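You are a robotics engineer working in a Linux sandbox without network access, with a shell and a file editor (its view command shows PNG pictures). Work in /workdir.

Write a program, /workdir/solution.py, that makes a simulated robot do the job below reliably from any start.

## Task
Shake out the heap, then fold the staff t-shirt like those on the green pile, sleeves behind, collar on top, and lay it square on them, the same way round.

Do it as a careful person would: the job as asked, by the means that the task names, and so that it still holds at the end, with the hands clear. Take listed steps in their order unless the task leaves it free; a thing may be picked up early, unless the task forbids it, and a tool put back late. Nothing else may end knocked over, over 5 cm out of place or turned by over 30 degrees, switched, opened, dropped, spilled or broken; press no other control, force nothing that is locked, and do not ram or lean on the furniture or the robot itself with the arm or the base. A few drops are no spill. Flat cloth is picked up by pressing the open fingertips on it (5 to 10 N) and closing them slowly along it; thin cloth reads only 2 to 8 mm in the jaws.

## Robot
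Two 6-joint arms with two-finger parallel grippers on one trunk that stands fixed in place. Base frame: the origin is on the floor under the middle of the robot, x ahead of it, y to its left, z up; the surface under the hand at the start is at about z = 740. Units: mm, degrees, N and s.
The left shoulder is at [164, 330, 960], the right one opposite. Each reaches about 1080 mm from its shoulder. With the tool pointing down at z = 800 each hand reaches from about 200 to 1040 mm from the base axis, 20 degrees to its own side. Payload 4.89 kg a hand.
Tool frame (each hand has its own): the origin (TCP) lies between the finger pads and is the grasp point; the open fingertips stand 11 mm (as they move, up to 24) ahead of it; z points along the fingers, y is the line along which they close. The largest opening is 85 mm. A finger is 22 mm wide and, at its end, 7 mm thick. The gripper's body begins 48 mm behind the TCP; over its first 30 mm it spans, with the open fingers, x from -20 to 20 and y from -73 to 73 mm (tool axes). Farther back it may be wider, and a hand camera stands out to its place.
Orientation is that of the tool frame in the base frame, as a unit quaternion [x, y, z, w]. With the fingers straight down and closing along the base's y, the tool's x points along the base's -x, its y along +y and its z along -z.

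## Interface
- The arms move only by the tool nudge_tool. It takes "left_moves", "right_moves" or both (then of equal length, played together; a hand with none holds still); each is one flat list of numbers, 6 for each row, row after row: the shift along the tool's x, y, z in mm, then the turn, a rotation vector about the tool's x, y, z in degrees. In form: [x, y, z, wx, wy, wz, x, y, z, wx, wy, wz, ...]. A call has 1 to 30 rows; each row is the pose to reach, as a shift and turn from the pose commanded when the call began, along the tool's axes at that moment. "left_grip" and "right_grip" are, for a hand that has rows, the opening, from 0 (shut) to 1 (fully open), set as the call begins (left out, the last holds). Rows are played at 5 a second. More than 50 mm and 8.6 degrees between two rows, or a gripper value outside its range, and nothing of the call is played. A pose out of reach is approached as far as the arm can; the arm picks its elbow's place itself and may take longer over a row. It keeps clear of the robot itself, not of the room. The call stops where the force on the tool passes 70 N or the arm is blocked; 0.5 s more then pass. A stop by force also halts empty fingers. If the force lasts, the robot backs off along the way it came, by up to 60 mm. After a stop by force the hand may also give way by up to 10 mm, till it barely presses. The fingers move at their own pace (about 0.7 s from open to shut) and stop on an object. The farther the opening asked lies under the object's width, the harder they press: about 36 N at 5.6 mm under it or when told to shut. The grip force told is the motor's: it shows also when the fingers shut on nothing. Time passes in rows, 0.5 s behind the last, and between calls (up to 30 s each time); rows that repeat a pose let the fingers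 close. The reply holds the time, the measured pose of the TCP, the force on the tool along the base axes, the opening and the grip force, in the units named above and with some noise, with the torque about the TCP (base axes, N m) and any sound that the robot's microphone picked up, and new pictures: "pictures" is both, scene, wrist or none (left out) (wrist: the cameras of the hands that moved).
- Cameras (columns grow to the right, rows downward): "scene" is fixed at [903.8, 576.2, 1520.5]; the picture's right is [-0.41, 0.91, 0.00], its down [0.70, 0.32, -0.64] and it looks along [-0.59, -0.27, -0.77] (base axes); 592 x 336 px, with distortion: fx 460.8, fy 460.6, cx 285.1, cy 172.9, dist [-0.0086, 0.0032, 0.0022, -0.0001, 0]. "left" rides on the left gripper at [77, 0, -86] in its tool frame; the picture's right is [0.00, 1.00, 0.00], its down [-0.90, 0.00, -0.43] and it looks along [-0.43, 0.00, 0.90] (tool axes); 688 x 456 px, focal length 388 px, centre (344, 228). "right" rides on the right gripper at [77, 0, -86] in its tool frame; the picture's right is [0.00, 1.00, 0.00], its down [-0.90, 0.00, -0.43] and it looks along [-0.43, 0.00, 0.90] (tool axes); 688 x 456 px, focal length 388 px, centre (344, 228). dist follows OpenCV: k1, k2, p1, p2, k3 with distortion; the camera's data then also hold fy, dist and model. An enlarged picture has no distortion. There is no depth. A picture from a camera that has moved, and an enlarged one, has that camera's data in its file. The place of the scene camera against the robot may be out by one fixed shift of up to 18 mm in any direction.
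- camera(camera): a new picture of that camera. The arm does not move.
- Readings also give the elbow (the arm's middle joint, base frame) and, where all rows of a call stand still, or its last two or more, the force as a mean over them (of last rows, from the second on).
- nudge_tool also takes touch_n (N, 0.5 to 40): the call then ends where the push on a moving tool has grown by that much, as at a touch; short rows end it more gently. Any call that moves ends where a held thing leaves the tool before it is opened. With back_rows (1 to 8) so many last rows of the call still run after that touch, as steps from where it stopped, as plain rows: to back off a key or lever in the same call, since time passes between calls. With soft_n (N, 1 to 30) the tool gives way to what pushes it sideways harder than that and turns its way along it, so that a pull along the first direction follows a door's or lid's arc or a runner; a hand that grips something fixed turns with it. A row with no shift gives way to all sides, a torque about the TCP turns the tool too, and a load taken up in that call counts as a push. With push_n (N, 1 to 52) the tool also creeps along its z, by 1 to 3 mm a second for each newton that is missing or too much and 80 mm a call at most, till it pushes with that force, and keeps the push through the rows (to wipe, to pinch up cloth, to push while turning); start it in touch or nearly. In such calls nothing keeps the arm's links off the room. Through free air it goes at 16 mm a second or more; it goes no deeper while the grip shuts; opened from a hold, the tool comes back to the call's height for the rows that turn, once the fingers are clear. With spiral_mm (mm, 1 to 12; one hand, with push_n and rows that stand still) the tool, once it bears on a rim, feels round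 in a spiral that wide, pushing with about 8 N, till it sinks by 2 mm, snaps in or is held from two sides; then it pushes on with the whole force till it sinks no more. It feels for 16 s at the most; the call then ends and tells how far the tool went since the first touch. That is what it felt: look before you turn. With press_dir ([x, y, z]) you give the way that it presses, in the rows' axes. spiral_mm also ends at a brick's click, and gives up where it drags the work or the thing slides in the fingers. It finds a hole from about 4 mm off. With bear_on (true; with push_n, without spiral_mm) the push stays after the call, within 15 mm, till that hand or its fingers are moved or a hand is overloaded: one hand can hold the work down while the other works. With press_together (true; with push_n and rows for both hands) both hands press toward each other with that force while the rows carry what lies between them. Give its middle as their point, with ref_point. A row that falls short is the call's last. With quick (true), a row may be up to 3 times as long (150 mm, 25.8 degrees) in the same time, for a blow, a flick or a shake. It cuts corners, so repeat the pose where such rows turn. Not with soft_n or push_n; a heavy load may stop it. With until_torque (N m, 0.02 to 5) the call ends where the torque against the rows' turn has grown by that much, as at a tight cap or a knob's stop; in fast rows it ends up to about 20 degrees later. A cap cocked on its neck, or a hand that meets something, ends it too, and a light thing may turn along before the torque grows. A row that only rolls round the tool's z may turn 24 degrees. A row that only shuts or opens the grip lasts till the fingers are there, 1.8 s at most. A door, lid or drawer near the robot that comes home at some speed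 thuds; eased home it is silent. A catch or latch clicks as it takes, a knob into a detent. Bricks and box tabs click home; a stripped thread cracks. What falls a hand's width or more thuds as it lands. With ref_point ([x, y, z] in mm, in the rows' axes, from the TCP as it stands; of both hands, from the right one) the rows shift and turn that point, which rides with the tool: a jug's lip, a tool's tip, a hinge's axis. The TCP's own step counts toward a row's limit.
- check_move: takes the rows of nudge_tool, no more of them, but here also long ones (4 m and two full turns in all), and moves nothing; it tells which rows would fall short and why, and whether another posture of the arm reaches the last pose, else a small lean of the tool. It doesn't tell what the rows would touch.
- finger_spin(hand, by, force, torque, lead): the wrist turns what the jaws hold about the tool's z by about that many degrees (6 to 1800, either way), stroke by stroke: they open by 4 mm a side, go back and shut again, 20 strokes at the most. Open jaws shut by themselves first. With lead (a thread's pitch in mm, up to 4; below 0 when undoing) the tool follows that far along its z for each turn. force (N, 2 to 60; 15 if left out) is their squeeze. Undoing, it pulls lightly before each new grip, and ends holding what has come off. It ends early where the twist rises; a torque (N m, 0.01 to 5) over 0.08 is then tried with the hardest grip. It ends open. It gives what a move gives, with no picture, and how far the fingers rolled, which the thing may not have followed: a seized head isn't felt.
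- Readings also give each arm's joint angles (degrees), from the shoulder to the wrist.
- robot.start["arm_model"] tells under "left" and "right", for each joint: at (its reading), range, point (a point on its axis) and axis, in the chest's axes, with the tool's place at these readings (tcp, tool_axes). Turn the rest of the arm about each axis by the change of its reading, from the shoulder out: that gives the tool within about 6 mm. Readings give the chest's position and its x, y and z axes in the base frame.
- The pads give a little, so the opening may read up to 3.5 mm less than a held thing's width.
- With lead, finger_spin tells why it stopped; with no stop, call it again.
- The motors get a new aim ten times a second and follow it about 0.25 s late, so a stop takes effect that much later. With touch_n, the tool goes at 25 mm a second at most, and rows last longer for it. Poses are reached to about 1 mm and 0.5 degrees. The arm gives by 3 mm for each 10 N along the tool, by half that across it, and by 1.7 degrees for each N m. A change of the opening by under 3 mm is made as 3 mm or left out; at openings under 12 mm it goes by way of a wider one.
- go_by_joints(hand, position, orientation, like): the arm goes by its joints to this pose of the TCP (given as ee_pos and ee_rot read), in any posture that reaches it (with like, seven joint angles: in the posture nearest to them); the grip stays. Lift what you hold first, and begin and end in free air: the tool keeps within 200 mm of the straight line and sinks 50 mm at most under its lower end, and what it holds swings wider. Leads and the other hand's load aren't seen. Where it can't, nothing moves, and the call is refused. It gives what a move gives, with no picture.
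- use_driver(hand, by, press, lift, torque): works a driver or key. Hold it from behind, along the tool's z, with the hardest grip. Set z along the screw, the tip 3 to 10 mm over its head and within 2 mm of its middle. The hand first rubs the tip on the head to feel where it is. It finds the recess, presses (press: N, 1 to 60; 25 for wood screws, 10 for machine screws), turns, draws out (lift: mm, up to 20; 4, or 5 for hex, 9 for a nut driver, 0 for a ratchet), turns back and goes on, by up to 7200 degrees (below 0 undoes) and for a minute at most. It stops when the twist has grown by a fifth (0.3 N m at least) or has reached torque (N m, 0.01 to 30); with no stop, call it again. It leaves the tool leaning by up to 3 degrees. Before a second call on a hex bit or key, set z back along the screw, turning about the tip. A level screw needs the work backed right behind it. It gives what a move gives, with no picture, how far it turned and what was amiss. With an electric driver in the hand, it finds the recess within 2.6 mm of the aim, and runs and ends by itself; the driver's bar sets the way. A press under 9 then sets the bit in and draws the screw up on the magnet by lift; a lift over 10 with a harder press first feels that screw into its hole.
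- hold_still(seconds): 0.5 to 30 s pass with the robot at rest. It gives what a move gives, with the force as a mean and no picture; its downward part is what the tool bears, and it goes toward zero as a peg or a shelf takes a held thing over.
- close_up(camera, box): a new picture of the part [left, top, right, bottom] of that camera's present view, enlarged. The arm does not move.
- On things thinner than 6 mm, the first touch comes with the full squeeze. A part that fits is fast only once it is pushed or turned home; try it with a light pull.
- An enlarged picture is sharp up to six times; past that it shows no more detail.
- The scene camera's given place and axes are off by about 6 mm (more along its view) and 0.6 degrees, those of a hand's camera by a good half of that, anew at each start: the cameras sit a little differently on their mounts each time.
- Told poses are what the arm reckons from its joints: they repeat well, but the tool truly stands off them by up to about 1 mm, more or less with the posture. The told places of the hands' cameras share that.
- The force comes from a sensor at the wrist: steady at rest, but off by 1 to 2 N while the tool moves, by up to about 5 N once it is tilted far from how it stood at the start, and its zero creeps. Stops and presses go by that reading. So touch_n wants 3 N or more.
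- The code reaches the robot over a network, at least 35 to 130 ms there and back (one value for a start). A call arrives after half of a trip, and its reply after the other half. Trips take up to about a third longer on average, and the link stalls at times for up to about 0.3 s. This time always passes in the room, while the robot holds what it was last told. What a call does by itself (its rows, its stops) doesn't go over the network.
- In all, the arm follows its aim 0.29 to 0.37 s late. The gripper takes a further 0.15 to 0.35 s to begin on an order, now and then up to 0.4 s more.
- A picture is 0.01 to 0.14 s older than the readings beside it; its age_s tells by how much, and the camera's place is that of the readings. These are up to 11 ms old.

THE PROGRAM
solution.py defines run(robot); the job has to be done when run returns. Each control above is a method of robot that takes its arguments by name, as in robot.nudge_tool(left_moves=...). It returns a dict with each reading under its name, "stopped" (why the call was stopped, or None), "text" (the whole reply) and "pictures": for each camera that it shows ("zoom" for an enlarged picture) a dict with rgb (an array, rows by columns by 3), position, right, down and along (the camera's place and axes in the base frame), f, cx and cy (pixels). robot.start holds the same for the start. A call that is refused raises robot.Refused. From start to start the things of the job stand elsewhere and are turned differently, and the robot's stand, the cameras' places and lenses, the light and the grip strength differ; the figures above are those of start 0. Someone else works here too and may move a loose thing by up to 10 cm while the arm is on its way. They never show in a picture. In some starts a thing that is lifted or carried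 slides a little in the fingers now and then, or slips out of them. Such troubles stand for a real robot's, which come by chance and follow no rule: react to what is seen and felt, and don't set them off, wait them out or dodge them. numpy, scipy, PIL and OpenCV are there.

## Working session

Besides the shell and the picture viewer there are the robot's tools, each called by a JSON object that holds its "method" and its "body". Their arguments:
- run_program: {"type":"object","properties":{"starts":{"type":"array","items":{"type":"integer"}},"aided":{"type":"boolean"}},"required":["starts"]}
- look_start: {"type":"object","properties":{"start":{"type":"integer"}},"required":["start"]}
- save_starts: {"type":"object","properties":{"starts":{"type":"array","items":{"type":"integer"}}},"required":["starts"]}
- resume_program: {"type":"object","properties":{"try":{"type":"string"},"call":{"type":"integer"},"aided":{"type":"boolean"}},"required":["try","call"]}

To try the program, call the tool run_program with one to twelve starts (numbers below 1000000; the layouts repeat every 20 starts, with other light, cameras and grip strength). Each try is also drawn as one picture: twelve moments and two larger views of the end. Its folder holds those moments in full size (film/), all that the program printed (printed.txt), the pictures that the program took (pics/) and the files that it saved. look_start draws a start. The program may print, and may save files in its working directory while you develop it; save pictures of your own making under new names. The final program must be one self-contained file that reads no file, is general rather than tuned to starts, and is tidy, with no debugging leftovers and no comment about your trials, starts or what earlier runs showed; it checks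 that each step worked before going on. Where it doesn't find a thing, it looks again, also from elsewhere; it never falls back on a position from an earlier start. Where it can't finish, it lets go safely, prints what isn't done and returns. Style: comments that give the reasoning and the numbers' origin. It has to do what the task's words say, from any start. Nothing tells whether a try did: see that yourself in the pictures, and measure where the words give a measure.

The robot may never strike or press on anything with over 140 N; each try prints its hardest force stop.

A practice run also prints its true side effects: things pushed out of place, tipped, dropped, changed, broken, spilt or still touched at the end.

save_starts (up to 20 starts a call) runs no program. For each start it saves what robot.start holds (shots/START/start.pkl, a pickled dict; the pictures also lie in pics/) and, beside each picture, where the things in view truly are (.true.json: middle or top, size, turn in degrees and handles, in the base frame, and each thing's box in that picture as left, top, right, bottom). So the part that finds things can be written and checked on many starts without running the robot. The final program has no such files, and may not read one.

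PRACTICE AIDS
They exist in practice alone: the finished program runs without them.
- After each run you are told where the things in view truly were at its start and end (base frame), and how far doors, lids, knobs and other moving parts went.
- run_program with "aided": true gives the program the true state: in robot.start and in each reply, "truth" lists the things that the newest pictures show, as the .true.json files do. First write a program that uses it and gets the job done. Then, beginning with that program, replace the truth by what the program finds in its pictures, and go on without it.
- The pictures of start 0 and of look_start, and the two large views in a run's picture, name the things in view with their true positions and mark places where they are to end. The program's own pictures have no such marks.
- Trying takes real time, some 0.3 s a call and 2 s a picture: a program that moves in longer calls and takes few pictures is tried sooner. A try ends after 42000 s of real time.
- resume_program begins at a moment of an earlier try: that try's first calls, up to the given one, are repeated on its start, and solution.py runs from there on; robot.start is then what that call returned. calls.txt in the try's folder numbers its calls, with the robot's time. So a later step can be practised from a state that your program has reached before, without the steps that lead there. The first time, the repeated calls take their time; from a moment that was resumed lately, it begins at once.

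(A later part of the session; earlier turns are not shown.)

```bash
        """Where to take a shirt that is to be shaken out. From a cuff the lowest corner is the hem's
        opposite one. The tip that was held last would only give the same again."""
        sleeves = [grip for side in (1, -1) for grip in shirt.sleeve_grips(side)[:1]] if shirt.known else []
        grips = sleeves + shirt.tips()
        if self.steps[-1:] == ["shake_out"]:
            grips = [grip for grip in grips if norm(grip[0] - self.left_off) > 130]
        return grips

    def shake_out(self, grips, level=TABLE):
        """Works from any grip to two opposite corners, and lays the shirt folded along that diagonal."""
        arms, recent = self.arms, self.steps[-4:]
        skip = recent.count("setback") + max(recent.count("shake_out") - 2, 0)  # what failed is not tried again
        for needed in (650, 600, 560, 0):           # mm; the diagonal less two insets and some slack
            choices = (self.pinch_poses({"left": [grip]}, level=level) for grip in grips[skip:] + grips)
            if not (poses := next(filter(None, choices), None)):
                raise Setback("no tip of the shirt is in reach")
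            self.pinch(poses, ["left"], level=level)
            tail, length = self.draw_out(shake=needed == 650)
            stops = np.array([(-45, 90), (450, 90)]) + (self.edge, self.side)
            turn = 90 - bearing(arms.tip("left")[:2] - tail[0])
            if poses := length > needed and self.pinch_poses({"right": [tail]}, turn=turn, stops={"right": stops}):
                break
            self.release()
            grips, skip, level = [tail], 0, TABLE
        else:
            raise Setback("the shirt's tail is out of the right hand's reach")
        self.pinch(poses, ["right"])
        end = self.right_end(460, 65, PINCH_REACH - 20)
        self.hang(end[1], 500, stretch=20, slack=130)   # the larger half is 460 mm deep
        # The line is slanted so that the free sleeve, under its middle, comes onto the table.
        self.drag(end, 90 - np.degrees((min(self.edge + 540, 980) - end[0]) / 750), 30)
        self.left_off = arms.tip("left")[:2]

    def side_poses(self, shirt):
        """Poses for a sleeve in the left hand and the hem corner under it in the right."""
        for side in sorted((1, -1), key=lambda side: -shirt.found((side * 200, 0), (side * 400, 700))):
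            if shirt.found((side * 200, 280), (side * 290, 660)) >= 120:
                if poses := self.pair_poses(shirt.sleeve_grips(side), shirt.hem_grips(side, (0, -1))):
                    return poses
        return None

    def lay_by_side(self, shirt, poses):
        """Hung by one side the shirt falls open; it is laid along the table, hem to the right."""
        across, down = np.abs(shirt.pose.own(poses["left"][0][:2])) - np.abs(shirt.pose.own(poses["right"][0][:2]))
        self.pinch(poses, HANDS)
        end = self.right_end(470, 65, PINCH_REACH)
        self.hang(end[1], 680, stretch=TUNE["side"])    # it is 730 mm from cuff to cuff; a pull would pleat it at the armpit
        self.drag(end, 90 - np.clip(np.degrees(np.arctan2(across, -down)), -5, 16), 25)

    def hem_poses(self, shirt):
        """Poses for the hem's corners, in the hands that bring the print to face the robot."""
        if not (shirt.face_down or shirt.face_up and shirt.spread > 0.75):
            return None
        sides = (-1, 1) if shirt.face_up else (1, -1)
        poses = self.pair_poses(*(shirt.hem_grips(side, (-side, 0)) for side in sides))
        return poses if poses and norm(poses["left"][0] - poses["right"][0]) > 280 else None

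    def lay_by_hem(self, poses):
        """Lays the shirt print up with its hem far; the collar may hang over the table's edge."""
        self.pinch(poses, HANDS)
        end = self.right_end(560, 150, LAY_REACH)       # 150: the sleeve passes the pile
        self.hang(end[1], 640, slack=min(450 - self.held_line()[1], 60))
        # At full stretch the wrist lies low and has to pass over the pile.
        self.drag(end, 90, 25 if norm(end - BASE["right"][:2]) < PINCH_REACH else 65)

    # -------------------------------------------------------------------------- folding it
    def waist_poses(self, shirt):
        """Poses for the two ends of the row where the shirt is to be folded across, if it lies fit for
        that. The word runs along the knit, so it tells that row even where the cloth lies sheared."""
        if not shirt.face_up or shirt.covers(130, 200, 570, shirt.printed) < 0.98:
            return None
        v = FOLDED_LENGTH - 8       # the collar's points and the fold's bend add that much
        widths = [shirt.width(side, v) for side in (-1, 1)]
        self.say("waist: widths %s" % widths)
        # A side that is tucked in by under 48 mm ends up behind the side fold.
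        if min(widths) < HEM[0] - 48 or sum(widths) > 2 * HEM[0] + 40:
            return None
        grips = [[(shirt.printed.world((side * (width - 17), v)), shirt.printed.way)] for side, width in zip((-1, 1), widths)]
        return self.pair_poses(*grips, slack=0)

    def fold_hem_under(self, poses):
        """Hung by the waist and drawn over the edge, the shirt lands on its own lower half."""
        self.pinch(poses, HANDS, TUNE["waist"])
        end = self.right_end(375, 130, PINCH_REACH + 15)
        self.hang(end[1], 380, stretch=5, slack=2 * (HEM[0] - 17) - self.held_line()[1])
        self.drag(end, 90, 10)

    def packet(self, shirt):
        """The pose of a shirt with its hem folded under and the v of that fold, if the fold is good."""
        fold = shirt.face_up and shirt.edge_line((0, 1), [(-200, 300), (200, 420)])
        if not fold:
            return None
        pose = SHIRT.from_print(shirt.pose.world(SHIRT.cup), shirt.pose.way + fold[1] / 2)
        self.say("packet: fold %.0f, skew %.1f, waviness %.1f, covers %.2f, collar %d" % (*fold, shirt.covers(FOLDED_HALF + 50, 80, 320), shirt.found((-200, -20), (200, 70))))
        if abs(fold[0] + 5 - FOLDED_LENGTH) > 17 or abs(fold[1]) > 5 or shirt.covers(FOLDED_HALF + 50, 80, 320) < 0.98:
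            return None
        return pose, fold[0]

    def lay_on_pile(self, pose, fold):
        """Lifts the packet by the line of one side fold, so that this sleeve hangs behind. The other
        sleeve is set down first, and the body is laid back over it: that makes the second side fold."""
        arms, plans = self.arms, []
        side = 1 if pose.axes[0][1] < 0 else -1     # the side that both arms reach
        rows = np.array([TUNE["rows"][0], fold - TUNE["rows"][1]])  # well inside the hem, which lies at v = 40
        places = pose.world([(side * (FOLDED_HALF + 5), v) for v in rows])  # 5: half of the fold's bend
        span = rows[1] - rows[0] + TUNE["taut2"]
        centre = self.pile.world((side * FOLDED_HALF, MIDDLE + rows.mean() - (fold - 5) / 2))
        inward = -side * self.pile.axes[0]
        for order in (1, -1):                       # either hand may take the collar's end
            left, right = places[::order]
            first = 90 + wrap(bearing(left - right) - 90)
            last = 90 + wrap(self.pile.way + 90 + 90 * order - 90)
            poses = self.pinch_poses({"left": [(left, first + 90)], "right": [(right, first + 90)]}, 15,
                                     last - first, {hand: centre + np.outer((0, 300), inward) for hand in HANDS})
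            if not poses:
                continue
            grasp, start = (first, {hand: poses[hand][1] for hand in HANDS}), places.mean(0)

            def over(inset, height, **pace):
                return self.line(centre + inset * inward, last, span, self.top + height, grasp, lean=TUNE["lean"] * inward, **pace)

            hang = centre + TUNE["touch"] * inward
            carry = [self.line(start + share * (hang - start), first + turned * (last - first), span, self.top + z, grasp)
                     for share, turned, z in ((0.1, 0.06, 260), (0.35, 0.2, 520), (0.6, 0.5, 520), (1, 0.83, 510))]
            carry += [over(TUNE["touch"], TUNE["top"] + 22), over(TUNE["touch"], TUNE["top"] + 22, rows=4)]
            dip = [over(TUNE["touch"], TUNE["top"], speed=200), over(*TUNE["dip"], speed=250)]
            lay = [over(*TUNE["via"], speed=250), over(TUNE["end"], TUNE["low"] + 30, speed=200), over(TUNE["end"], TUNE["low"], speed=100)]
            planned, fault = arms.plan(carry + dip + lay, poses)
            leaning = np.mean([norm(row[hand][2] - TUNE["lean"] * inward) for row in planned[-15:] for hand in HANDS])
            plans.append((3 * fault + leaning + sum(norm(poses[hand][2]) for hand in HANDS) / 4, order, poses, carry, dip, lay))
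            self.say("order %d fault %.0f leaning %.0f end %s off %s" % (order, fault, leaning, [planned[-1][h][2].round() for h in HANDS], [round(wrap(poses[h][1] - first, 180)) for h in HANDS]))
        if not plans:
            raise Setback("the packet is out of reach")
        _, _, poses, carry, dip, lay = min(plans)
        self.pinch(poses, HANDS, opening=85)    # a narrower pinch leaves the lower layer lying
        arms.move(*carry)
        self.note("hang")
        arms.move(*dip)
        self.note("dip")
        arms.move(*lay)
        self.note("laid")
        self.release(TUNE["free"], sweep=-50 * inward)  # the upper fingers stroke the pinched ridge flat

    def flaws(self):
        """What is wrong with the shirt on the pile, as seen from above and from the left."""
        centre = self.pile.world((0, MIDDLE))
        views = self.look_from(left=at(centre + (-50, 400), 1230), right=at(centre + (-50, 0), 1230))
        chart = Map(views[1:], self.top + 20)
        self.note("final", chart)
        masks = [mask for mask in blobs(chart.cloth, 20000) if sample(mask, centre)[0] > 0.5]
        prints = chart.prints(masks[0]) if masks else []
        if not prints:
            return ["its print does not show on the pile"]
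        rim, normals = chart.rim(masks[0])
        own = self.pile.own(rim) - (0, MIDDLE)
        beyond = (np.abs(own) - (FOLDED_HALF, FOLDED_LENGTH / 2)).max()
        shift, turn = self.pile.own(prints[0][0]) - (0, MIDDLE - FOLDED_LENGTH / 2 + 5 + SHIRT.cup[1]), wrap(prints[0][1] - self.pile.way)
        self.say("final: u %.0f..%.0f v %.0f..%.0f beyond %.0f shift %s turn %.1f" % (own[:, 0].min(), own[:, 0].max(), own[:, 1].min(), own[:, 1].max(), beyond, shift.round(), turn))
        checks = {"it overhangs the pile by %.0f mm" % beyond: beyond > 23,
                  "it lies %.0f mm off the pile's middle" % norm(shift): norm(shift) > 22,
                  "it lies %.0f degrees askew" % turn: abs(turn) > 6}
        return [text for text, wrong in checks.items() if wrong]

    # -------------------------------------------------------------------------- the whole
    def recover(self):
        """Puts down what is still held, on the free part of the table, and takes the hands up."""
        arms = self.arms
        if "force" in (arms.last["stopped"] or "") or "blocked" in (arms.last["stopped"] or ""):
            self.margin = min(self.margin + 15, 45)
            self.set_solids()
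        held = arms.holding()
        if held and all(arms.tip(hand)[2] < TABLE + 60 and arms.tip(hand)[0] > self.edge for hand in held):
            self.release()      # hardly lifted: the shirt lies as it did
        elif len(held) == 2:
            arms.move(dict(right=(arms.tip("right") + 3 * UP, arms.now["right"][1]), rows=3), grip={"right": 40})
        hand = next(iter(arms.holding()), None)
        arms.move(dict({h: (at(arms.tip(h), max(arms.tip(h)[2], TABLE + (600 if h == hand else 300))), arms.now[h][1])
                        for h in HANDS}, speed=350))
        if hand:
            y = self.side + (400 if hand == "left" else 210)
            idle = {h: self.parked(h) for h in HANDS if h != hand}
            arms.move(dict(idle, **{hand: (at((self.edge + 220, y), TABLE + 800), 0)}),
                      {hand: (at((self.edge + 300, y + (300 if hand == "left" else 0)), TABLE + 80), 0), "speed": 400})
            self.release()

    def take_off_pile(self):
        places = [(u, v) for u in (-90, 0, 90) for v in (300, 170, 70)]
        self.shake_out([(place, self.pile.way) for place in sorted(self.pile.world(places), key=lambda place: -place[1])], self.top + 15)

    def step(self):
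        """Looks, and does the latest step that the shirt lies fit for. Returns that step's name."""
        recent = self.steps[-3:]
        if recent[-1:] == ["lay_on_pile"]:
            self.take_off_pile()
            return "shake_out"
        shirt, bare = self.look()
        if shirt is None:
            if bare and "lay_on_pile" not in recent:
                raise Setback("the shirt is not to be seen")
            self.take_off_pile()
            return "shake_out"
        self.note("look", shirt.chart, shirt=shirt)
        if recent != ["setback"] * 3:       # after three misses running, any change is better
            if "fold_hem_under" in recent and (packet := self.packet(shirt)):
                self.lay_on_pile(*packet)
                return "lay_on_pile"
            if poses := self.waist_poses(shirt):
                self.fold_hem_under(poses)
                return "fold_hem_under"
            if recent.count("lay_by_hem") < 2 and (poses := self.hem_poses(shirt)):
                self.lay_by_hem(poses)
                return "lay_by_hem"
            if shirt.known and recent.count("lay_by_side") < 2 and (poses := self.side_poses(shirt)):
                self.lay_by_side(shirt, poses)
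                return "lay_by_side"
        self.shake_out(self.first_grips(shirt))
        return "shake_out"

    def work(self):
        """Returns what is left undone."""
        self.survey()
        undone = []
        while self.arms.last["t"] < LAST_STEP and self.steps[-7:] != ["setback"] * 7:
            undone = ["the shirt is not folded and not on the pile"]
            try:
                self.steps.append(self.step())
                self.say("done: " + self.steps[-1])
                if self.steps[-1] == "lay_on_pile":
                    undone = self.flaws()
                    self.say("flaws: %s" % undone)
                    if not undone or self.arms.last["t"] > LAST_STEP - 200:     # no time for another fold
                        break
            except Setback as setback:
                self.say("Setback: %s" % setback)
                self.steps.append("setback")
                try:
                    self.recover()
                except Setback as another:
                    self.say("Setback: %s" % another)
        return undone

    def say(self, text):
        print(text)

    def note(self, *what, **more):
        pass


def run(robot):
    Job(robot).work()
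E
python - <<'E'
p='/workdir/dev/tail.py'; s=open(p).read()
s=s.replace("tub=s.tub_side","tub=s.tub").replace("tub {s.tub_side-s.side:.0f}","tub {(s.tub-(s.edge,s.side)).round()}")
open(p,'w').write(s)
p='/workdir/dev/replay.py'; s=open(p).read()
s=s.replace("j.tub_side=st['tub']; j.set_solids()","j.tub=np.array(st['tub']) if np.ndim(st['tub']) else np.array([st['edge']+430,st['tub']]); j.set_solids(); j.left_off=st['now']['left'][0][:2]")
open(p,'w').write(s)
p='/workdir/dev/xhead.py'; s=open(p).read()
s=s.replace("job.tub_side=st['edge'],st['top'],Pose(*st['pile']),st['turns'],st['tub']","job.tub=st['edge'],st['top'],Pose(*st['pile']),st['turns'],(np.array(st['tub']) if np.ndim(st['tub']) else np.array([st['edge']+452,st['tub']]))")
open(p,'w').write(s)
E
cat > dev/choose.py <<'E'
"""draw which step the present code would choose for each logged look"""
import sys,glob,time; sys.path[:0]=['/workdir/dev','/tmp']
from replay import *
class Chosen(Exception): pass
def choose(j,sh):
    out={}
    def stop(name):
        def f(*a,**k):
            out['name']=name; out['args']=a; raise Chosen()
        return f
    for n in ('lay_on_pile','fold_hem_under','lay_by_hem','lay_by_side','shake_out'): setattr(j,n,stop(n))
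    j.look=lambda:(sh,True); said=[]; j.say=said.append
    try: j.step()
    except Chosen: pass
    marks=[]
    for a in out['args']:
        if isinstance(a,dict): marks+=[(a[h][0][:2],h[0].upper()+'%d'%S.norm(a[h][2])) for h in S.HANDS]
        if isinstance(a,list):
            g=next((g for g in a if j.pinch_poses({'left':[g]})),None)
            if g: marks.append((g[0],'L'))
    return out['name'],marks,said
ims=[]
for d in sys.argv[2:]:
    d,_,ks=d.partition(':'); log,states=load(d); sts=[s for s in states if s['tag']=='look']
    for k in (map(int,ks.split(',')) if ks else range(1,len(sts))):
        st=sts[k]; j=job_at(log,st); views,es=views_at(j,log,st,4); sh=j.shirt_in(views)
        prev=[s for s in states if s['n']<st['n'] and s['tag']=='laid']
        if prev: j.left_off=prev[-1]['now']['left'][0][:2]
        if sh is None or (sh.spread<0.3 and not ks): continue
        t=time.time(); name,marks,said=choose(j,sh); print(d[-3:],k,name,said,'%.1fs'%(time.time()-t))
        im=show(S,sh.chart,marks,[(sh.pose.world(S.SHIRT.corners),(0,0,255))],box=(j.edge-40,j.edge+660,j.side-60,j.side+920))
        im=cv2.resize(im,(330,236)); cv2.putText(im,f'{d[-3:]}:{k} {name}',(25,14),0,.5,(0,255,255)); ims.append(im)
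while len(ims)%6: ims.append(0*ims[0])
cv2.imwrite(sys.argv[1],np.vstack([np.hstack(ims[i:i+6]) for i in range(0,len(ims),6)]))
E
sh dev/build.sh; python dev/choose.py /tmp/m.png runs/014_start{100,103,106,107,108,110} runs/014_start101:2,3 > /tmp/a.txt & python dev/choose.py /tmp/m2.png runs/014_start{113,114,115,117,119} > /tmp/b.txt; wait; cat /tmp/a.txt /tmp/b.txt
```

```text
100 1 lay_by_side [] 0.1s
100 2 lay_by_hem [] 0.1s
100 5 shake_out [] 0.0s
103 1 shake_out [] 0.0s
103 2 shake_out [] 0.1s
103 3 lay_by_side [] 0.3s
103 4 lay_by_side [] 0.1s
103 5 shake_out [] 0.1s
103 6 lay_by_side [] 0.1s
106 1 lay_by_side [] 0.1s
106 2 lay_by_hem [] 0.1s
106 3 fold_hem_under ['waist: widths [np.float64(228.0), np.float64(230.0)]'] 0.0s
106 4 lay_by_side [] 0.1s
106 5 lay_by_hem ['waist: widths [np.float64(238.0), np.float64(232.0)]'] 0.1s
106 6 fold_hem_under ['waist: widths [np.float64(214.0), np.float64(240.0)]'] 0.0s
107 1 lay_by_side ['waist: widths [np.float64(242.0), np.float64(226.0)]'] 0.2s
107 2 lay_by_side ['waist: widths [np.float64(252.0), np.float64(226.0)]'] 0.3s
107 3 lay_by_side ['waist: widths [np.float64(246.0), np.float64(230.0)]'] 0.3s
107 4 lay_by_side ['waist: widths [np.float64(252.0), np.float64(224.0)]'] 0.3s
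107 5 lay_by_side ['waist: widths [np.float64(246.0), np.float64(230.0)]'] 0.3s
108 1 lay_by_side [] 0.1s
108 2 lay_by_hem [] 0.1s
108 3 fold_hem_under ['waist: widths [np.float64(232.0), np.float64(208.0)]'] 0.0s
108 4 fold_hem_under ['waist: widths [np.float64(224.0), np.float64(234.0)]'] 0.0s
108 5 lay_on_pile ['packet: fold 363, skew 0.5, waviness 1.5, covers 1.00, collar 384'] 0.0s
110 1 shake_out [] 0.0s
110 2 lay_by_side [] 0.1s
110 3 lay_by_hem [] 0.1s
110 4 fold_hem_under ['waist: widths [np.float64(232.0), np.float64(218.0)]'] 0.0s
110 5 fold_hem_under ['waist: widths [np.float64(238.0), np.float64(196.0)]'] 0.0s
110 6 lay_by_side [] 0.1s
101 2 lay_by_side [] 0.1s
101 3 lay_by_hem [] 0.1s
113 1 shake_out [] 0.0s
113 2 shake_out [] 0.2s
113 3 lay_by_hem [] 0.1s
113 4 fold_hem_under ['waist: widths [np.float64(230.0), np.float64(236.0)]'] 0.0s
113 6 shake_out [] 0.0s
114 1 shake_out [] 0.0s
114 2 shake_out [] 0.2s
114 3 shake_out [] 0.1s
114 4 shake_out [] 0.1s
114 5 lay_by_side [] 0.1s
114 6 lay_by_hem [] 0.1s
114 7 fold_hem_under ['waist: widths [np.float64(228.0), np.float64(234.0)]'] 0.0s
115 2 shake_out [] 0.0s
115 3 shake_out [] 0.1s
115 4 shake_out [] 0.0s
115 5 shake_out [] 0.0s
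117 1 lay_by_side [] 0.1s
117 2 lay_by_hem [] 0.1s
117 3 fold_hem_under ['waist: widths [np.float64(222.0), np.float64(238.0)]'] 0.0s
117 4 shake_out [] 0.1s
117 5 shake_out [] 0.2s
119 1 lay_by_side [] 0.1s
119 2 lay_by_hem [] 0.1s
119 3 fold_hem_under ['waist: widths [np.float64(238.0), np.float64(236.0)]'] 0.0s
119 4 lay_on_pile ['packet: fold 365, skew -0.9, waviness 1.7, covers 1.00, collar 400'] 0.0s
```

View /tmp/m.png

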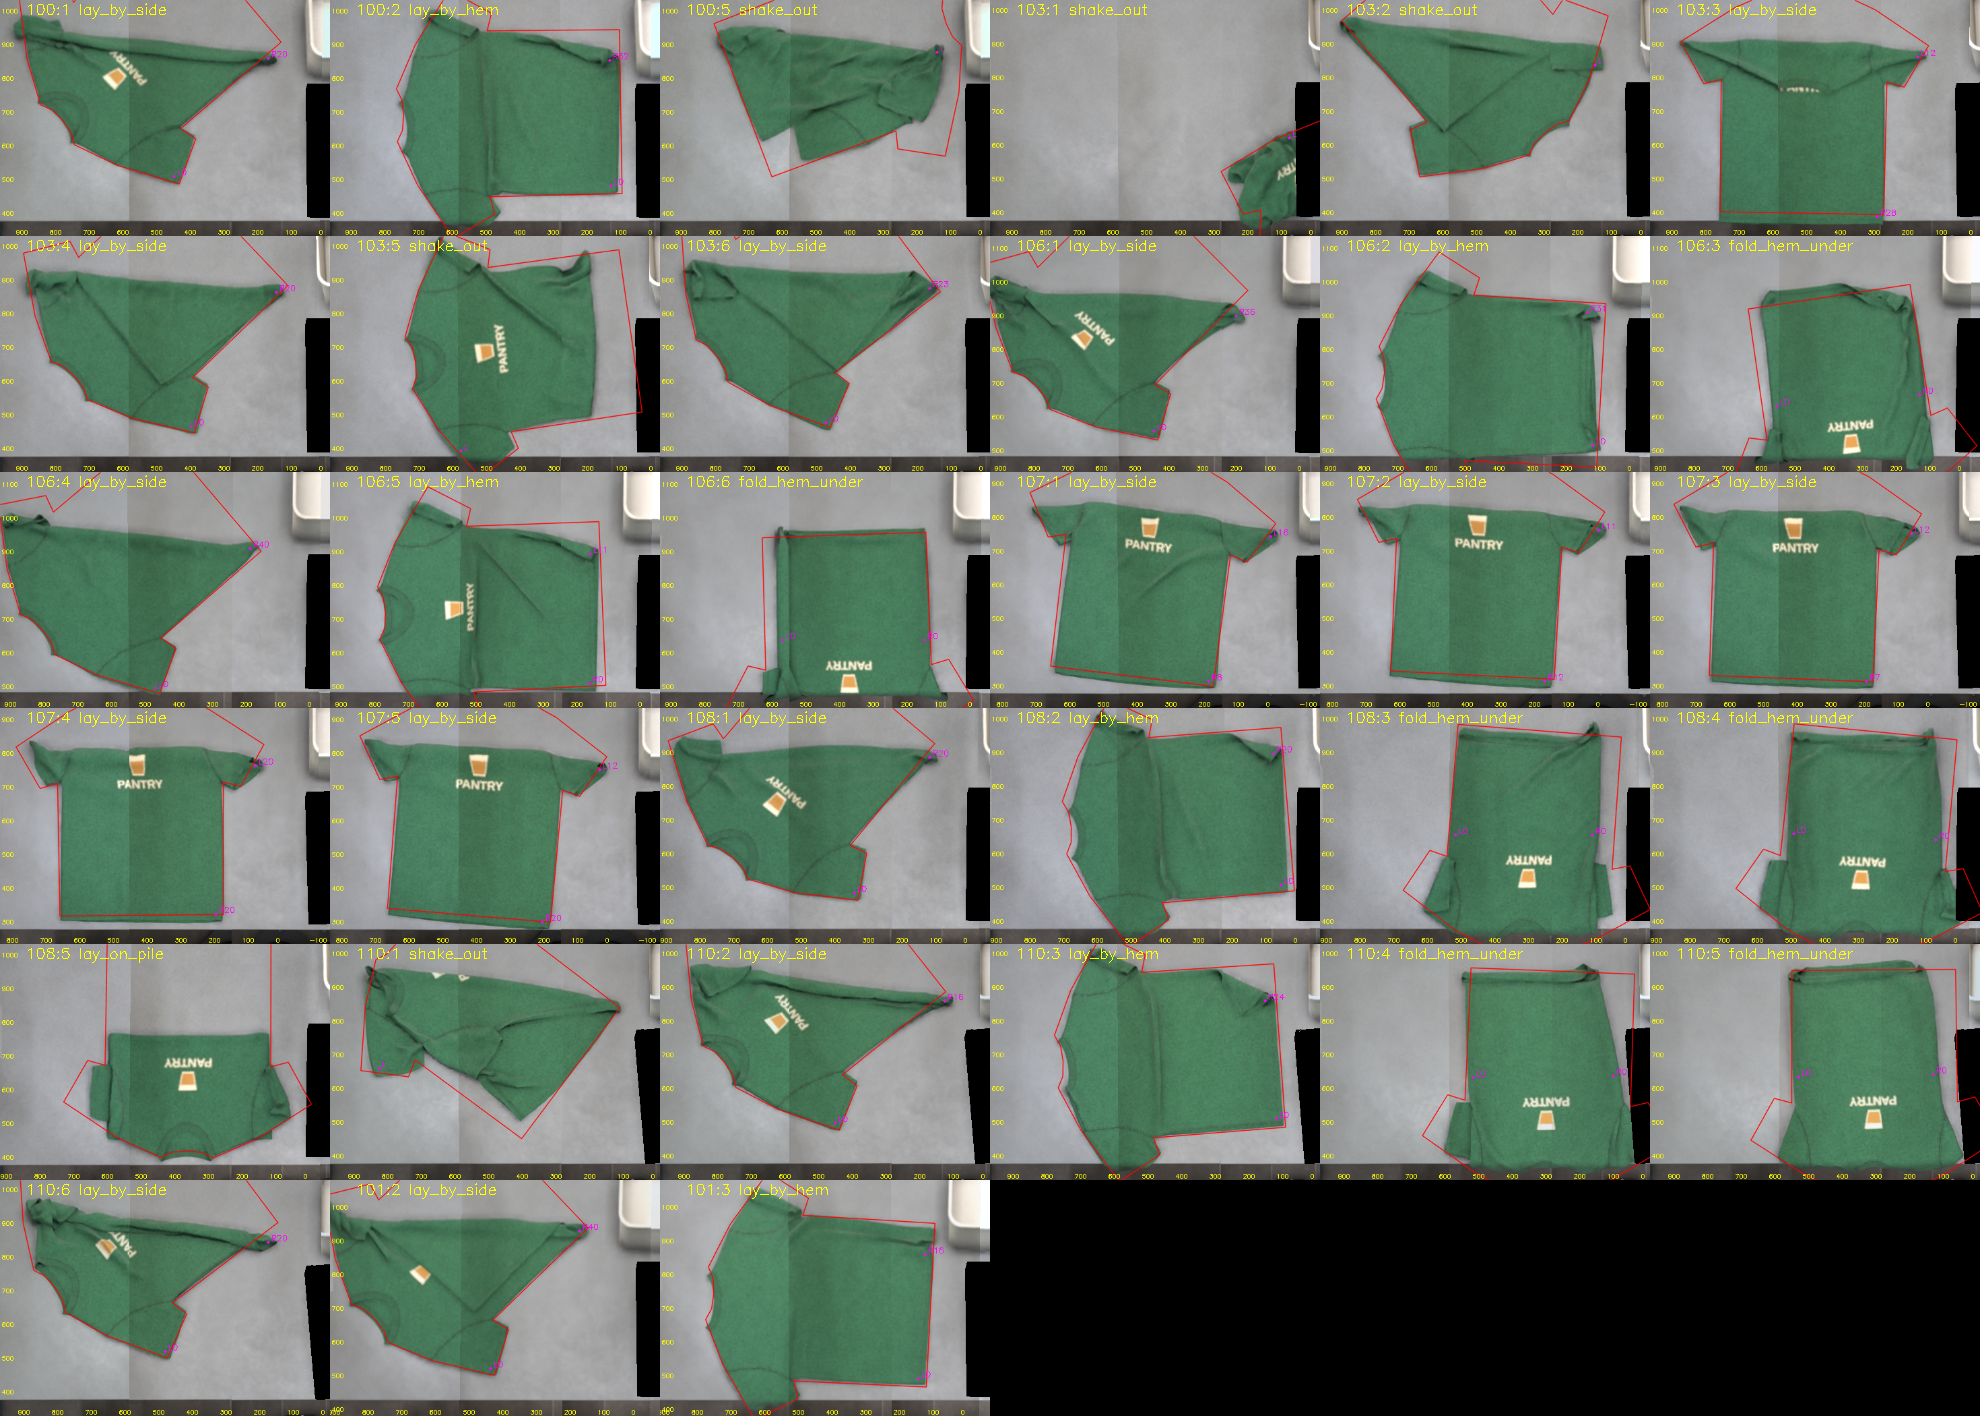

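View /tmp/m2.png

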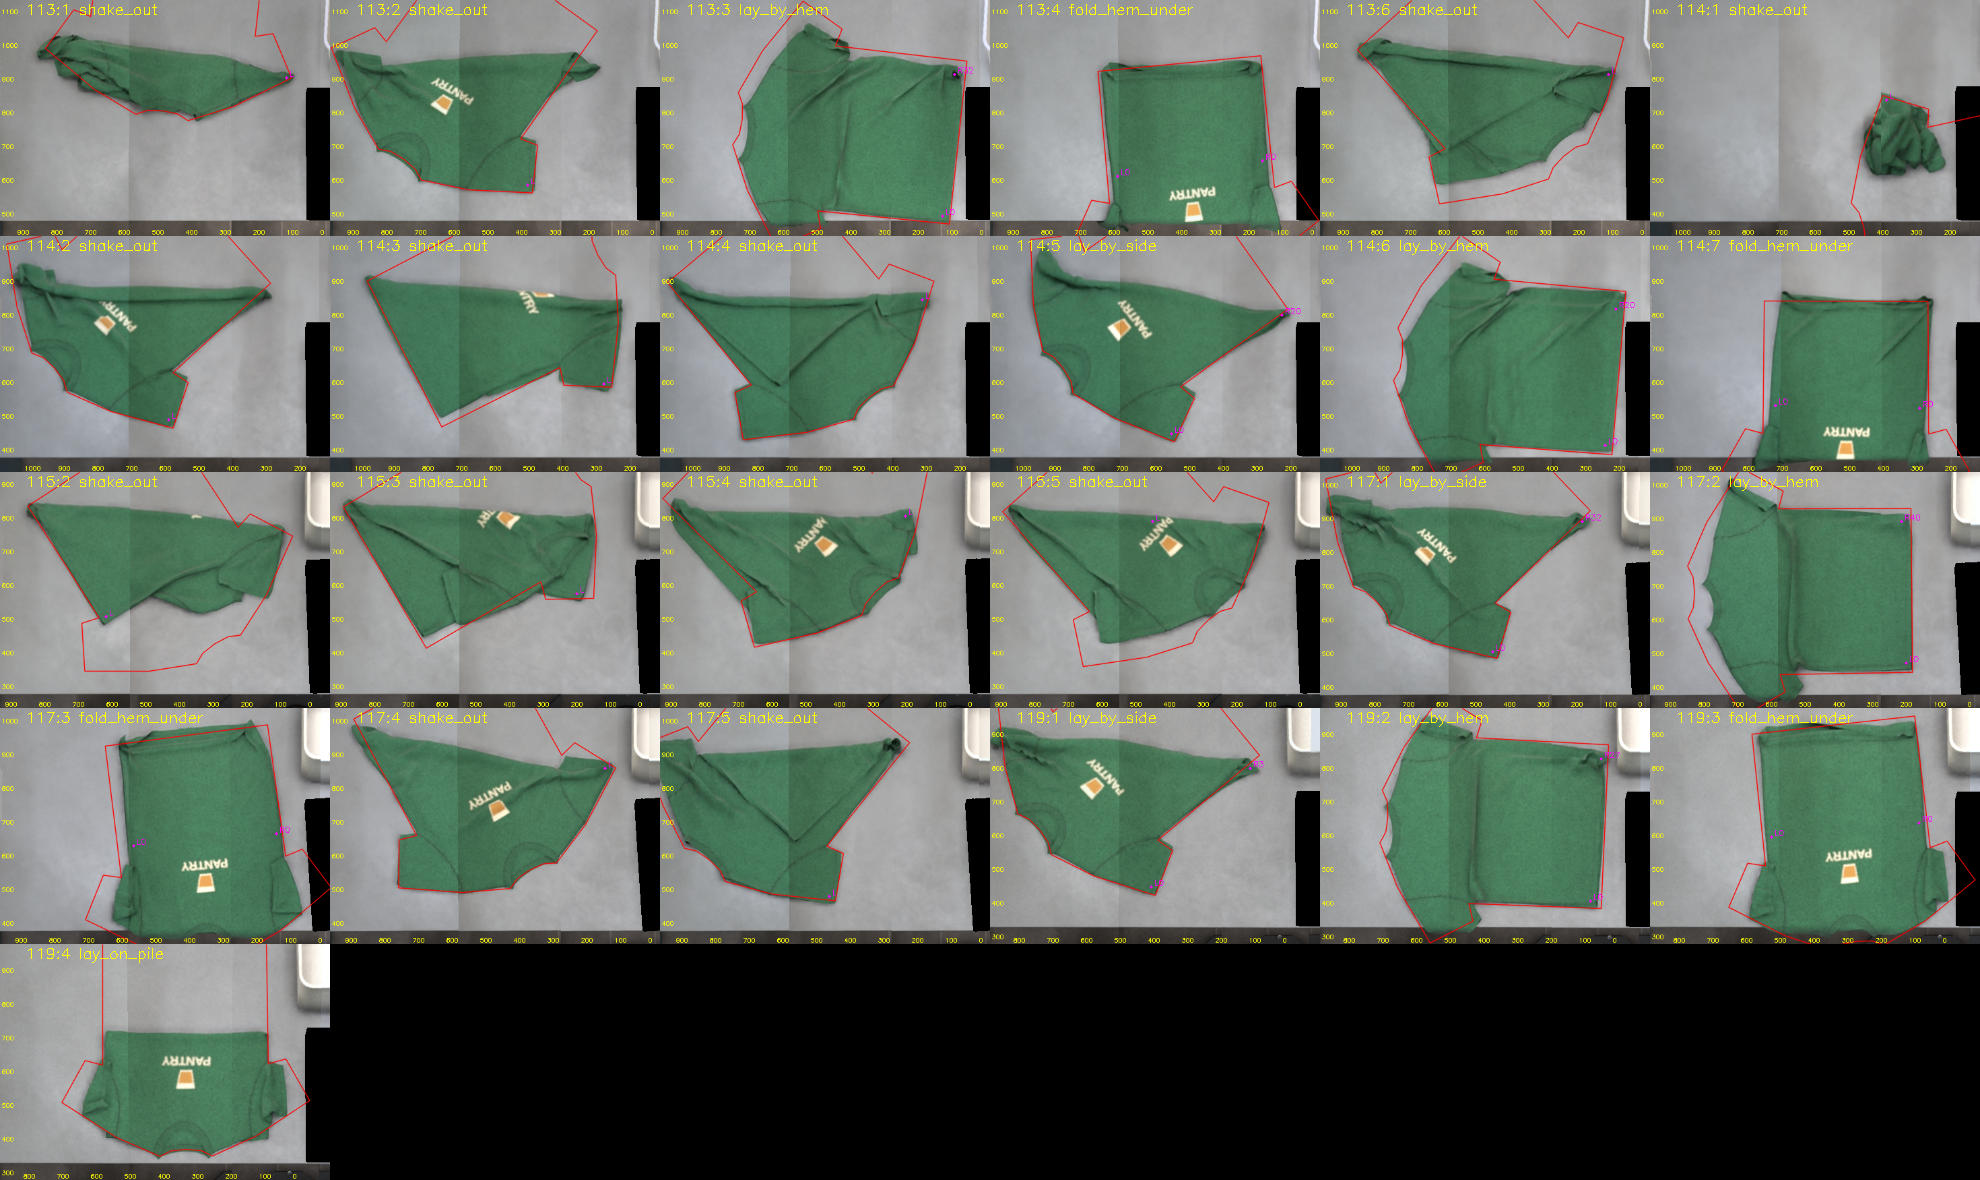

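```bash
cd /workdir && ls && ls dev && wc -l dev/p1_arms.py dev/p2_see.py dev/p3_job.py && cat dev/p1_arms.py
```

```text
dev
pics
runs
shots
solution.py
start0
__pycache__
build.sh
choose.py
core.py
draw.py
exp.py
fake.py
fk.sh
geo.py
lib0.py
lock_t1_0
lock_t1_1
mont.py
p1_arms.py
p1_arms_b1.py
p2_see.py
p2_see_b1.py
p3_job.py
p3_job_b1.py
p3_job_lay1.py
pinches.py
queue.txt
replay.py
st119.pkl
tail.py
variants.py
world.py
x.py
xbuild.sh
xcheck.py
xhead.py
  242 dev/p1_arms.py
  333 dev/p2_see.py
  549 dev/p3_job.py
 1124 total
import itertools

import cv2
import numpy as np
from scipy import ndimage, optimize, spatial
from scipy.spatial.transform import Rotation as Rot

HANDS = ("left", "right")
UP = np.array([0.0, 0.0, 1.0])
TABLE = 740.0   # height of the table top, from the task


def norm(v):
    return float(np.linalg.norm(v))


def unit(v):
    return np.asarray(v, float) / max(norm(v), 1e-9)


def bearing(v):
    return float(np.degrees(np.arctan2(v[1], v[0])))


def along(degrees):
    return np.array([np.cos(np.radians(degrees)), np.sin(np.radians(degrees))])


def at(xy, z):
    return np.array([xy[0], xy[1], z], float)


def distances(places, place):
    return np.linalg.norm(places - place, axis=-1)


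def wrap(degrees, period=360.0):
    return (degrees + period / 2) % period - period / 2


# ------------------------------------------------------------------------------ the arms' shape
# Lengths are those of robot.start["arm_model"]: each arm works in an upright plane through its
# base axis, with the wrist 134 mm and the upper arm 138 mm to the inner side of that plane.
BASE = {"left": np.array([60.0, 420.0, 960.0]), "right": np.array([60.0, -420.0, 960.0])}
INNER = {"left": -1.0, "right": 1.0}
UPPER_ARM, FOREARM, WRIST_STEP, WRIST_TO_TCP = 425.0, 392.0, 100.0, 242.0
STRETCH = 798.0     # shoulder to wrist; 817 is the straight arm, which moves badly
TIP = 24.0          # the shut fingertips stand this far ahead of the TCP
# Radii of upper arm, elbow, forearm, two wrist links, gripper, fingers, camera, knuckles and finger
# links, with the margin that check_move keeps between the arms included.
RADII = np.repeat([86.0, 72, 54, 54, 48, 50, 33, 20, 15, 5], 6)
# The same for the room's solids, with the joints' housings; the fingertips are meant to touch.
BULK = np.repeat([80.0, 70, 78, 78, 60, 46, 0, 42, 26, 13], 6)
LEANS = np.array([[0.0, 0.0]] + [amount * along(way) for amount in (10, 20, 30, 42, 56, 72)
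                                 for way in range(0, 360, 30)])


def attitude(yaw, lean=(0.0, 0.0)):
    """Fingers down and closing along the bearing yaw + 90, then tipped so that they point
    towards the level vector lean, by its length in degrees."""
    lean = np.asarray(lean, float)
    tilt = np.stack([lean[..., 1], -lean[..., 0], 0 * lean[..., 0]], -1)
    return Rot.from_rotvec(tilt, degrees=True) * Rot.from_euler("yz", [180, yaw], degrees=True)


def heading(hand, p):
    """Bearing of the arm's plane when its wrist is above p."""
    d = np.asarray(p, float)[..., :2] - BASE[hand][:2]
    offset = np.arcsin(INNER[hand] * 134 / np.maximum(np.linalg.norm(d, axis=-1), 150))
    return np.degrees(np.arctan2(d[..., 1], d[..., 0]) - offset)


def arm_shape(hand, tip, yaw, leans):
    """For each lean: points along the links, the distance from shoulder to wrist, the last joint's angle."""
    x, y, z = np.moveaxis(attitude(yaw, leans).as_matrix(), -1, 0)
    tcp = tip - TIP * z
    wrist = tcp - WRIST_TO_TCP * z
    a = np.radians(heading(hand, wrist))
    normal = np.stack([-np.sin(a), np.cos(a), 0 * a], -1)
    step = np.cross(z, normal)
    roll = yaw - np.degrees(a)
    roll += wrap(np.degrees(np.arctan2(-(step * y).sum(-1), -(step * x).sum(-1))) - roll)
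    middle = wrist - WRIST_STEP * step / np.linalg.norm(step, axis=-1, keepdims=True)
    first = middle - 134 * INNER[hand] * normal
    stretch = np.linalg.norm(first - BASE[hand], axis=-1, keepdims=True)
    out, span = (first - BASE[hand]) / stretch, np.minimum(stretch, UPPER_ARM + FOREARM)
    foot = (UPPER_ARM ** 2 - FOREARM ** 2 + span ** 2) / (2 * span)
    elbow = BASE[hand] + foot * out + np.sqrt(np.maximum(UPPER_ARM ** 2 - foot ** 2, 0)) * np.cross(out, normal)
    inner = 138 * INNER[hand] * normal
    links = [(BASE[hand] + inner, elbow + inner), (elbow + inner, elbow), (elbow, first), (first, middle),
             (middle, wrist), (wrist - 20 * z, tcp - 70 * z), (tcp - 70 * z, tcp + 10 * z),
             (tcp - 86 * z, tcp - 86 * z + 77 * x), (tcp - 55 * z - 58 * y, tcp - 55 * z + 58 * y),
             (tcp - 15 * z - 36 * y, tcp - 15 * z + 36 * y)]
    return np.stack([p + t * (q - p) for p, q in links for t in np.linspace(0, 1, 6)], 1), stretch[:, 0], roll


def gap(one, other):
    """Room left between two arms given as points along their links."""
    return float((np.linalg.norm(one[:, None] - other[None], axis=2) - RADII[:, None] - RADII[None]).min())


def best_pair(options):
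    """Of each hand's (cost, fault, pose, shape), the cheapest two that keep clear of each other.
    Returns the poses and by how many mm they break a limit."""
    best = (np.inf,)
    ranked = [sorted(options[hand], key=lambda option: option[0])[:40] for hand in HANDS]
    for left, right in sorted(itertools.product(*ranked), key=lambda pair: pair[0][0] + pair[1][0]):
        if left[0] + right[0] >= best[0]:
            break
        room = gap(left[3], right[3])
        cost = left[0] + right[0] + 3 * max(45 - room, 0) + 200 * (room < 22)
        if cost < best[0]:
            best = (cost, {"left": left[2], "right": right[2]}, max(left[1], right[1], 25 - room))
    return best[1:]


class Setback(Exception):
    """A step did not come out as planned; the job looks again and goes on from what it sees."""


class Arms:
    """Moves the fingertips along way points, and leans each tool as reach and room demand.
    A hand's pose is (fingertip, yaw, lean)."""

    def __init__(self, robot):
        self.robot, self.last = robot, robot.start
        self.solids = []    # (lowest corner, highest corner) of what the links must keep off
        self.aim, self.now = {}, {hand: (None, 0.0) for hand in HANDS}
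        self.take_readings(HANDS)

    def take_readings(self, hands):
        """Goes on from where the hands are rather than from where they were sent."""
        for hand in hands:
            p, turn = np.array(self.last[hand + "_ee_pos"], float), Rot.from_quat(self.last[hand + "_ee_rot"])
            z, before = turn.apply(UP), self.now[hand][1]
            lean = unit(z[:2]) * np.degrees(np.arccos(np.clip(-z[2], -1, 1)))
            yaw = -(attitude(0, lean).inv() * turn).as_rotvec(degrees=True)[2]
            self.aim[hand] = (p, turn)
            self.now[hand] = (p + TIP * z, before + wrap(yaw - before), lean)

    def tip(self, hand):
        return self.now[hand][0]

    def holding(self):
        """The hands with cloth in them: it reads 2 to 8 mm, a thick bunch more, empty jaws 0."""
        return [hand for hand in HANDS if 0.8 < self.last[hand + "_grip_width"] < 25]

    def push(self, hand):
        return self.last[hand + "_force"][2]

    def press_shut(self, hands):
        """Shuts the fingers slowly under a steady push. They reach up to 13 mm farther as they shut,
        which the push control takes up; a hand held at its height would be jacked up by them."""
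        call = {hand + "_moves": [0.0] * 6 * 6 for hand in hands}
        self.last = self.robot.nudge_tool(push_n=8, **call, **{hand + "_grip": 0 for hand in hands})
        self.take_readings(hands)

    def picture(self, camera):
        return self.robot.camera(camera=camera)["pictures"][camera]

    def options(self, hand, tip, yaw, leans, costs):
        """What best_pair wants, for each lean; the fault is by how many mm one arm breaks its limits."""
        shape, stretch, roll = arm_shape(hand, tip, yaw, leans)
        wrist = shape[:, 29]
        fault = np.maximum(stretch - STRETCH, 0)
        # A wrist near its own base axis swings the elbow about, towards the room's fittings.
        fault += np.maximum(290 - distances(wrist[:, :2], BASE[hand][:2]), 0)
        fault += np.maximum(np.abs(roll) - 168, 0) * 5   # the last joint ends at 175
        for low, high in self.solids:
            fault += np.maximum(BULK - distances(shape, shape.clip(low, high)), 0).max(1)
        return [(cost + 5 * bad + 200 * (bad >= 4), bad, (tip, yaw, lean), links) for cost, bad, lean, links in zip(costs, fault, leans, shape)]

    def free_options(self, hand, tip, yaw, before, liked=(0.0, 0.0)):
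        """Any lean will do; one near the liked lean, and near the last, is better."""
        leans = np.vstack([LEANS, before, liked])
        return self.options(hand, tip, yaw, leans, distances(leans, liked) + 0.6 * distances(leans, before))

    def plan(self, ways, now):
        """Rows for way points, and their worst fault. A way point gives (tip, yaw) or (tip, yaw, lean)
        for a hand or both, the speed in mm/s or the least number of rows, and perhaps a liked lean."""
        rows, worst = [], 0.0
        for way in ways:
            start = now
            goal = {h: (np.array(way[h][0], float), way[h][1], (*way[h], None)[2]) if h in way else start[h] for h in HANDS}
            length = max(norm(goal[h][0] - start[h][0]) for h in HANDS)
            turn = max(abs(goal[h][1] - start[h][1]) for h in HANDS)
            count = max(int(np.ceil(max(5 * length / way.get("speed", 600), turn / 20))), way.get("rows", 1))
            stages = min(count, int(np.ceil(max(length / 80, turn / 40, 1))))
            for stage in range(1, stages + 1):
                done, options = round(count * stage / stages), {}
                for h in HANDS:
                    tip, yaw = (a + (b - a) * done / count for a, b in zip(start[h][:2], goal[h][:2]))
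                    if goal[h][2] is None or (h in way and stage < stages):
                        options[h] = self.free_options(h, tip, yaw, now[h][2], way.get("lean", (0.0, 0.0)))
                    else:
                        options[h] = self.options(h, tip, yaw, np.array([goal[h][2]], float), [0])
                end, fault = best_pair(options)
                swing = max(np.hypot(end[h][1] - now[h][1], norm(end[h][2] - now[h][2])) for h in HANDS)
                steps = max(done - round(count * (stage - 1) / stages), int(np.ceil(swing / 23)))
                rows += [{h: tuple(a + (b - a) * k / steps for a, b in zip(now[h], end[h])) for h in HANDS}
                         for k in range(1, steps + 1)]
                now, worst = end, max(worst, fault)
        return rows, worst

    def move(self, *ways, grip=None, touch_n=None):
        """Plays the way points; grip gives openings in mm. With touch_n the move may end early.
        Raises Setback if it is cut short otherwise, or if cloth slips out."""
        grip = grip or {}
        hands = [h for h in HANDS if h in grip or any(h in way for way in ways)]
        held = set(self.holding()) - set(grip)
        rows, _ = self.plan(ways, self.now)
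        for first in range(0, len(rows), 30):
            part, aims = rows[first:first + 30], {}
            call = {hand + "_grip": opening / 85 for hand, opening in grip.items()}
            if touch_n:
                call["touch_n"] = touch_n
            for hand in hands:
                p0, turn0 = self.aim[hand]
                turns = [attitude(*row[hand][1:]) for row in part]
                poses = [(p0, turn0)] + [(row[hand][0] - TIP * turn.apply(UP), turn) for row, turn in zip(part, turns)]
                call[hand + "_moves"] = [float(v) for p, turn in poses[1:] for v in (
                    *turn0.inv().apply(p - p0), *(turn0.inv() * turn).as_rotvec(degrees=True))]
                if any(norm(b[0] - a[0]) > 49.9 or np.degrees((a[1].inv() * b[1]).magnitude()) > 8.5
                       for a, b in zip(poses, poses[1:])):
                    call["quick"] = True
                aims[hand] = poses[-1]
            try:
                self.last = self.robot.nudge_tool(**call)
            except self.robot.Refused as refusal:
                raise Setback("a move was refused: %s" % refusal)
            stopped = self.last["stopped"]
            if stopped or "out of reach" in self.last["text"]:
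                self.take_readings(hands)
            else:
                self.aim.update(aims)
                self.now = part[-1]
            if held - set(self.holding()):
                raise Setback("the cloth slipped out")
            if stopped and touch_n:
                return
            if stopped or any(norm(self.aim[h][0] - aims[h][0]) > 20 for h in hands):
                raise Setback("a move was cut short: %s" % (stopped or "out of reach"))
```

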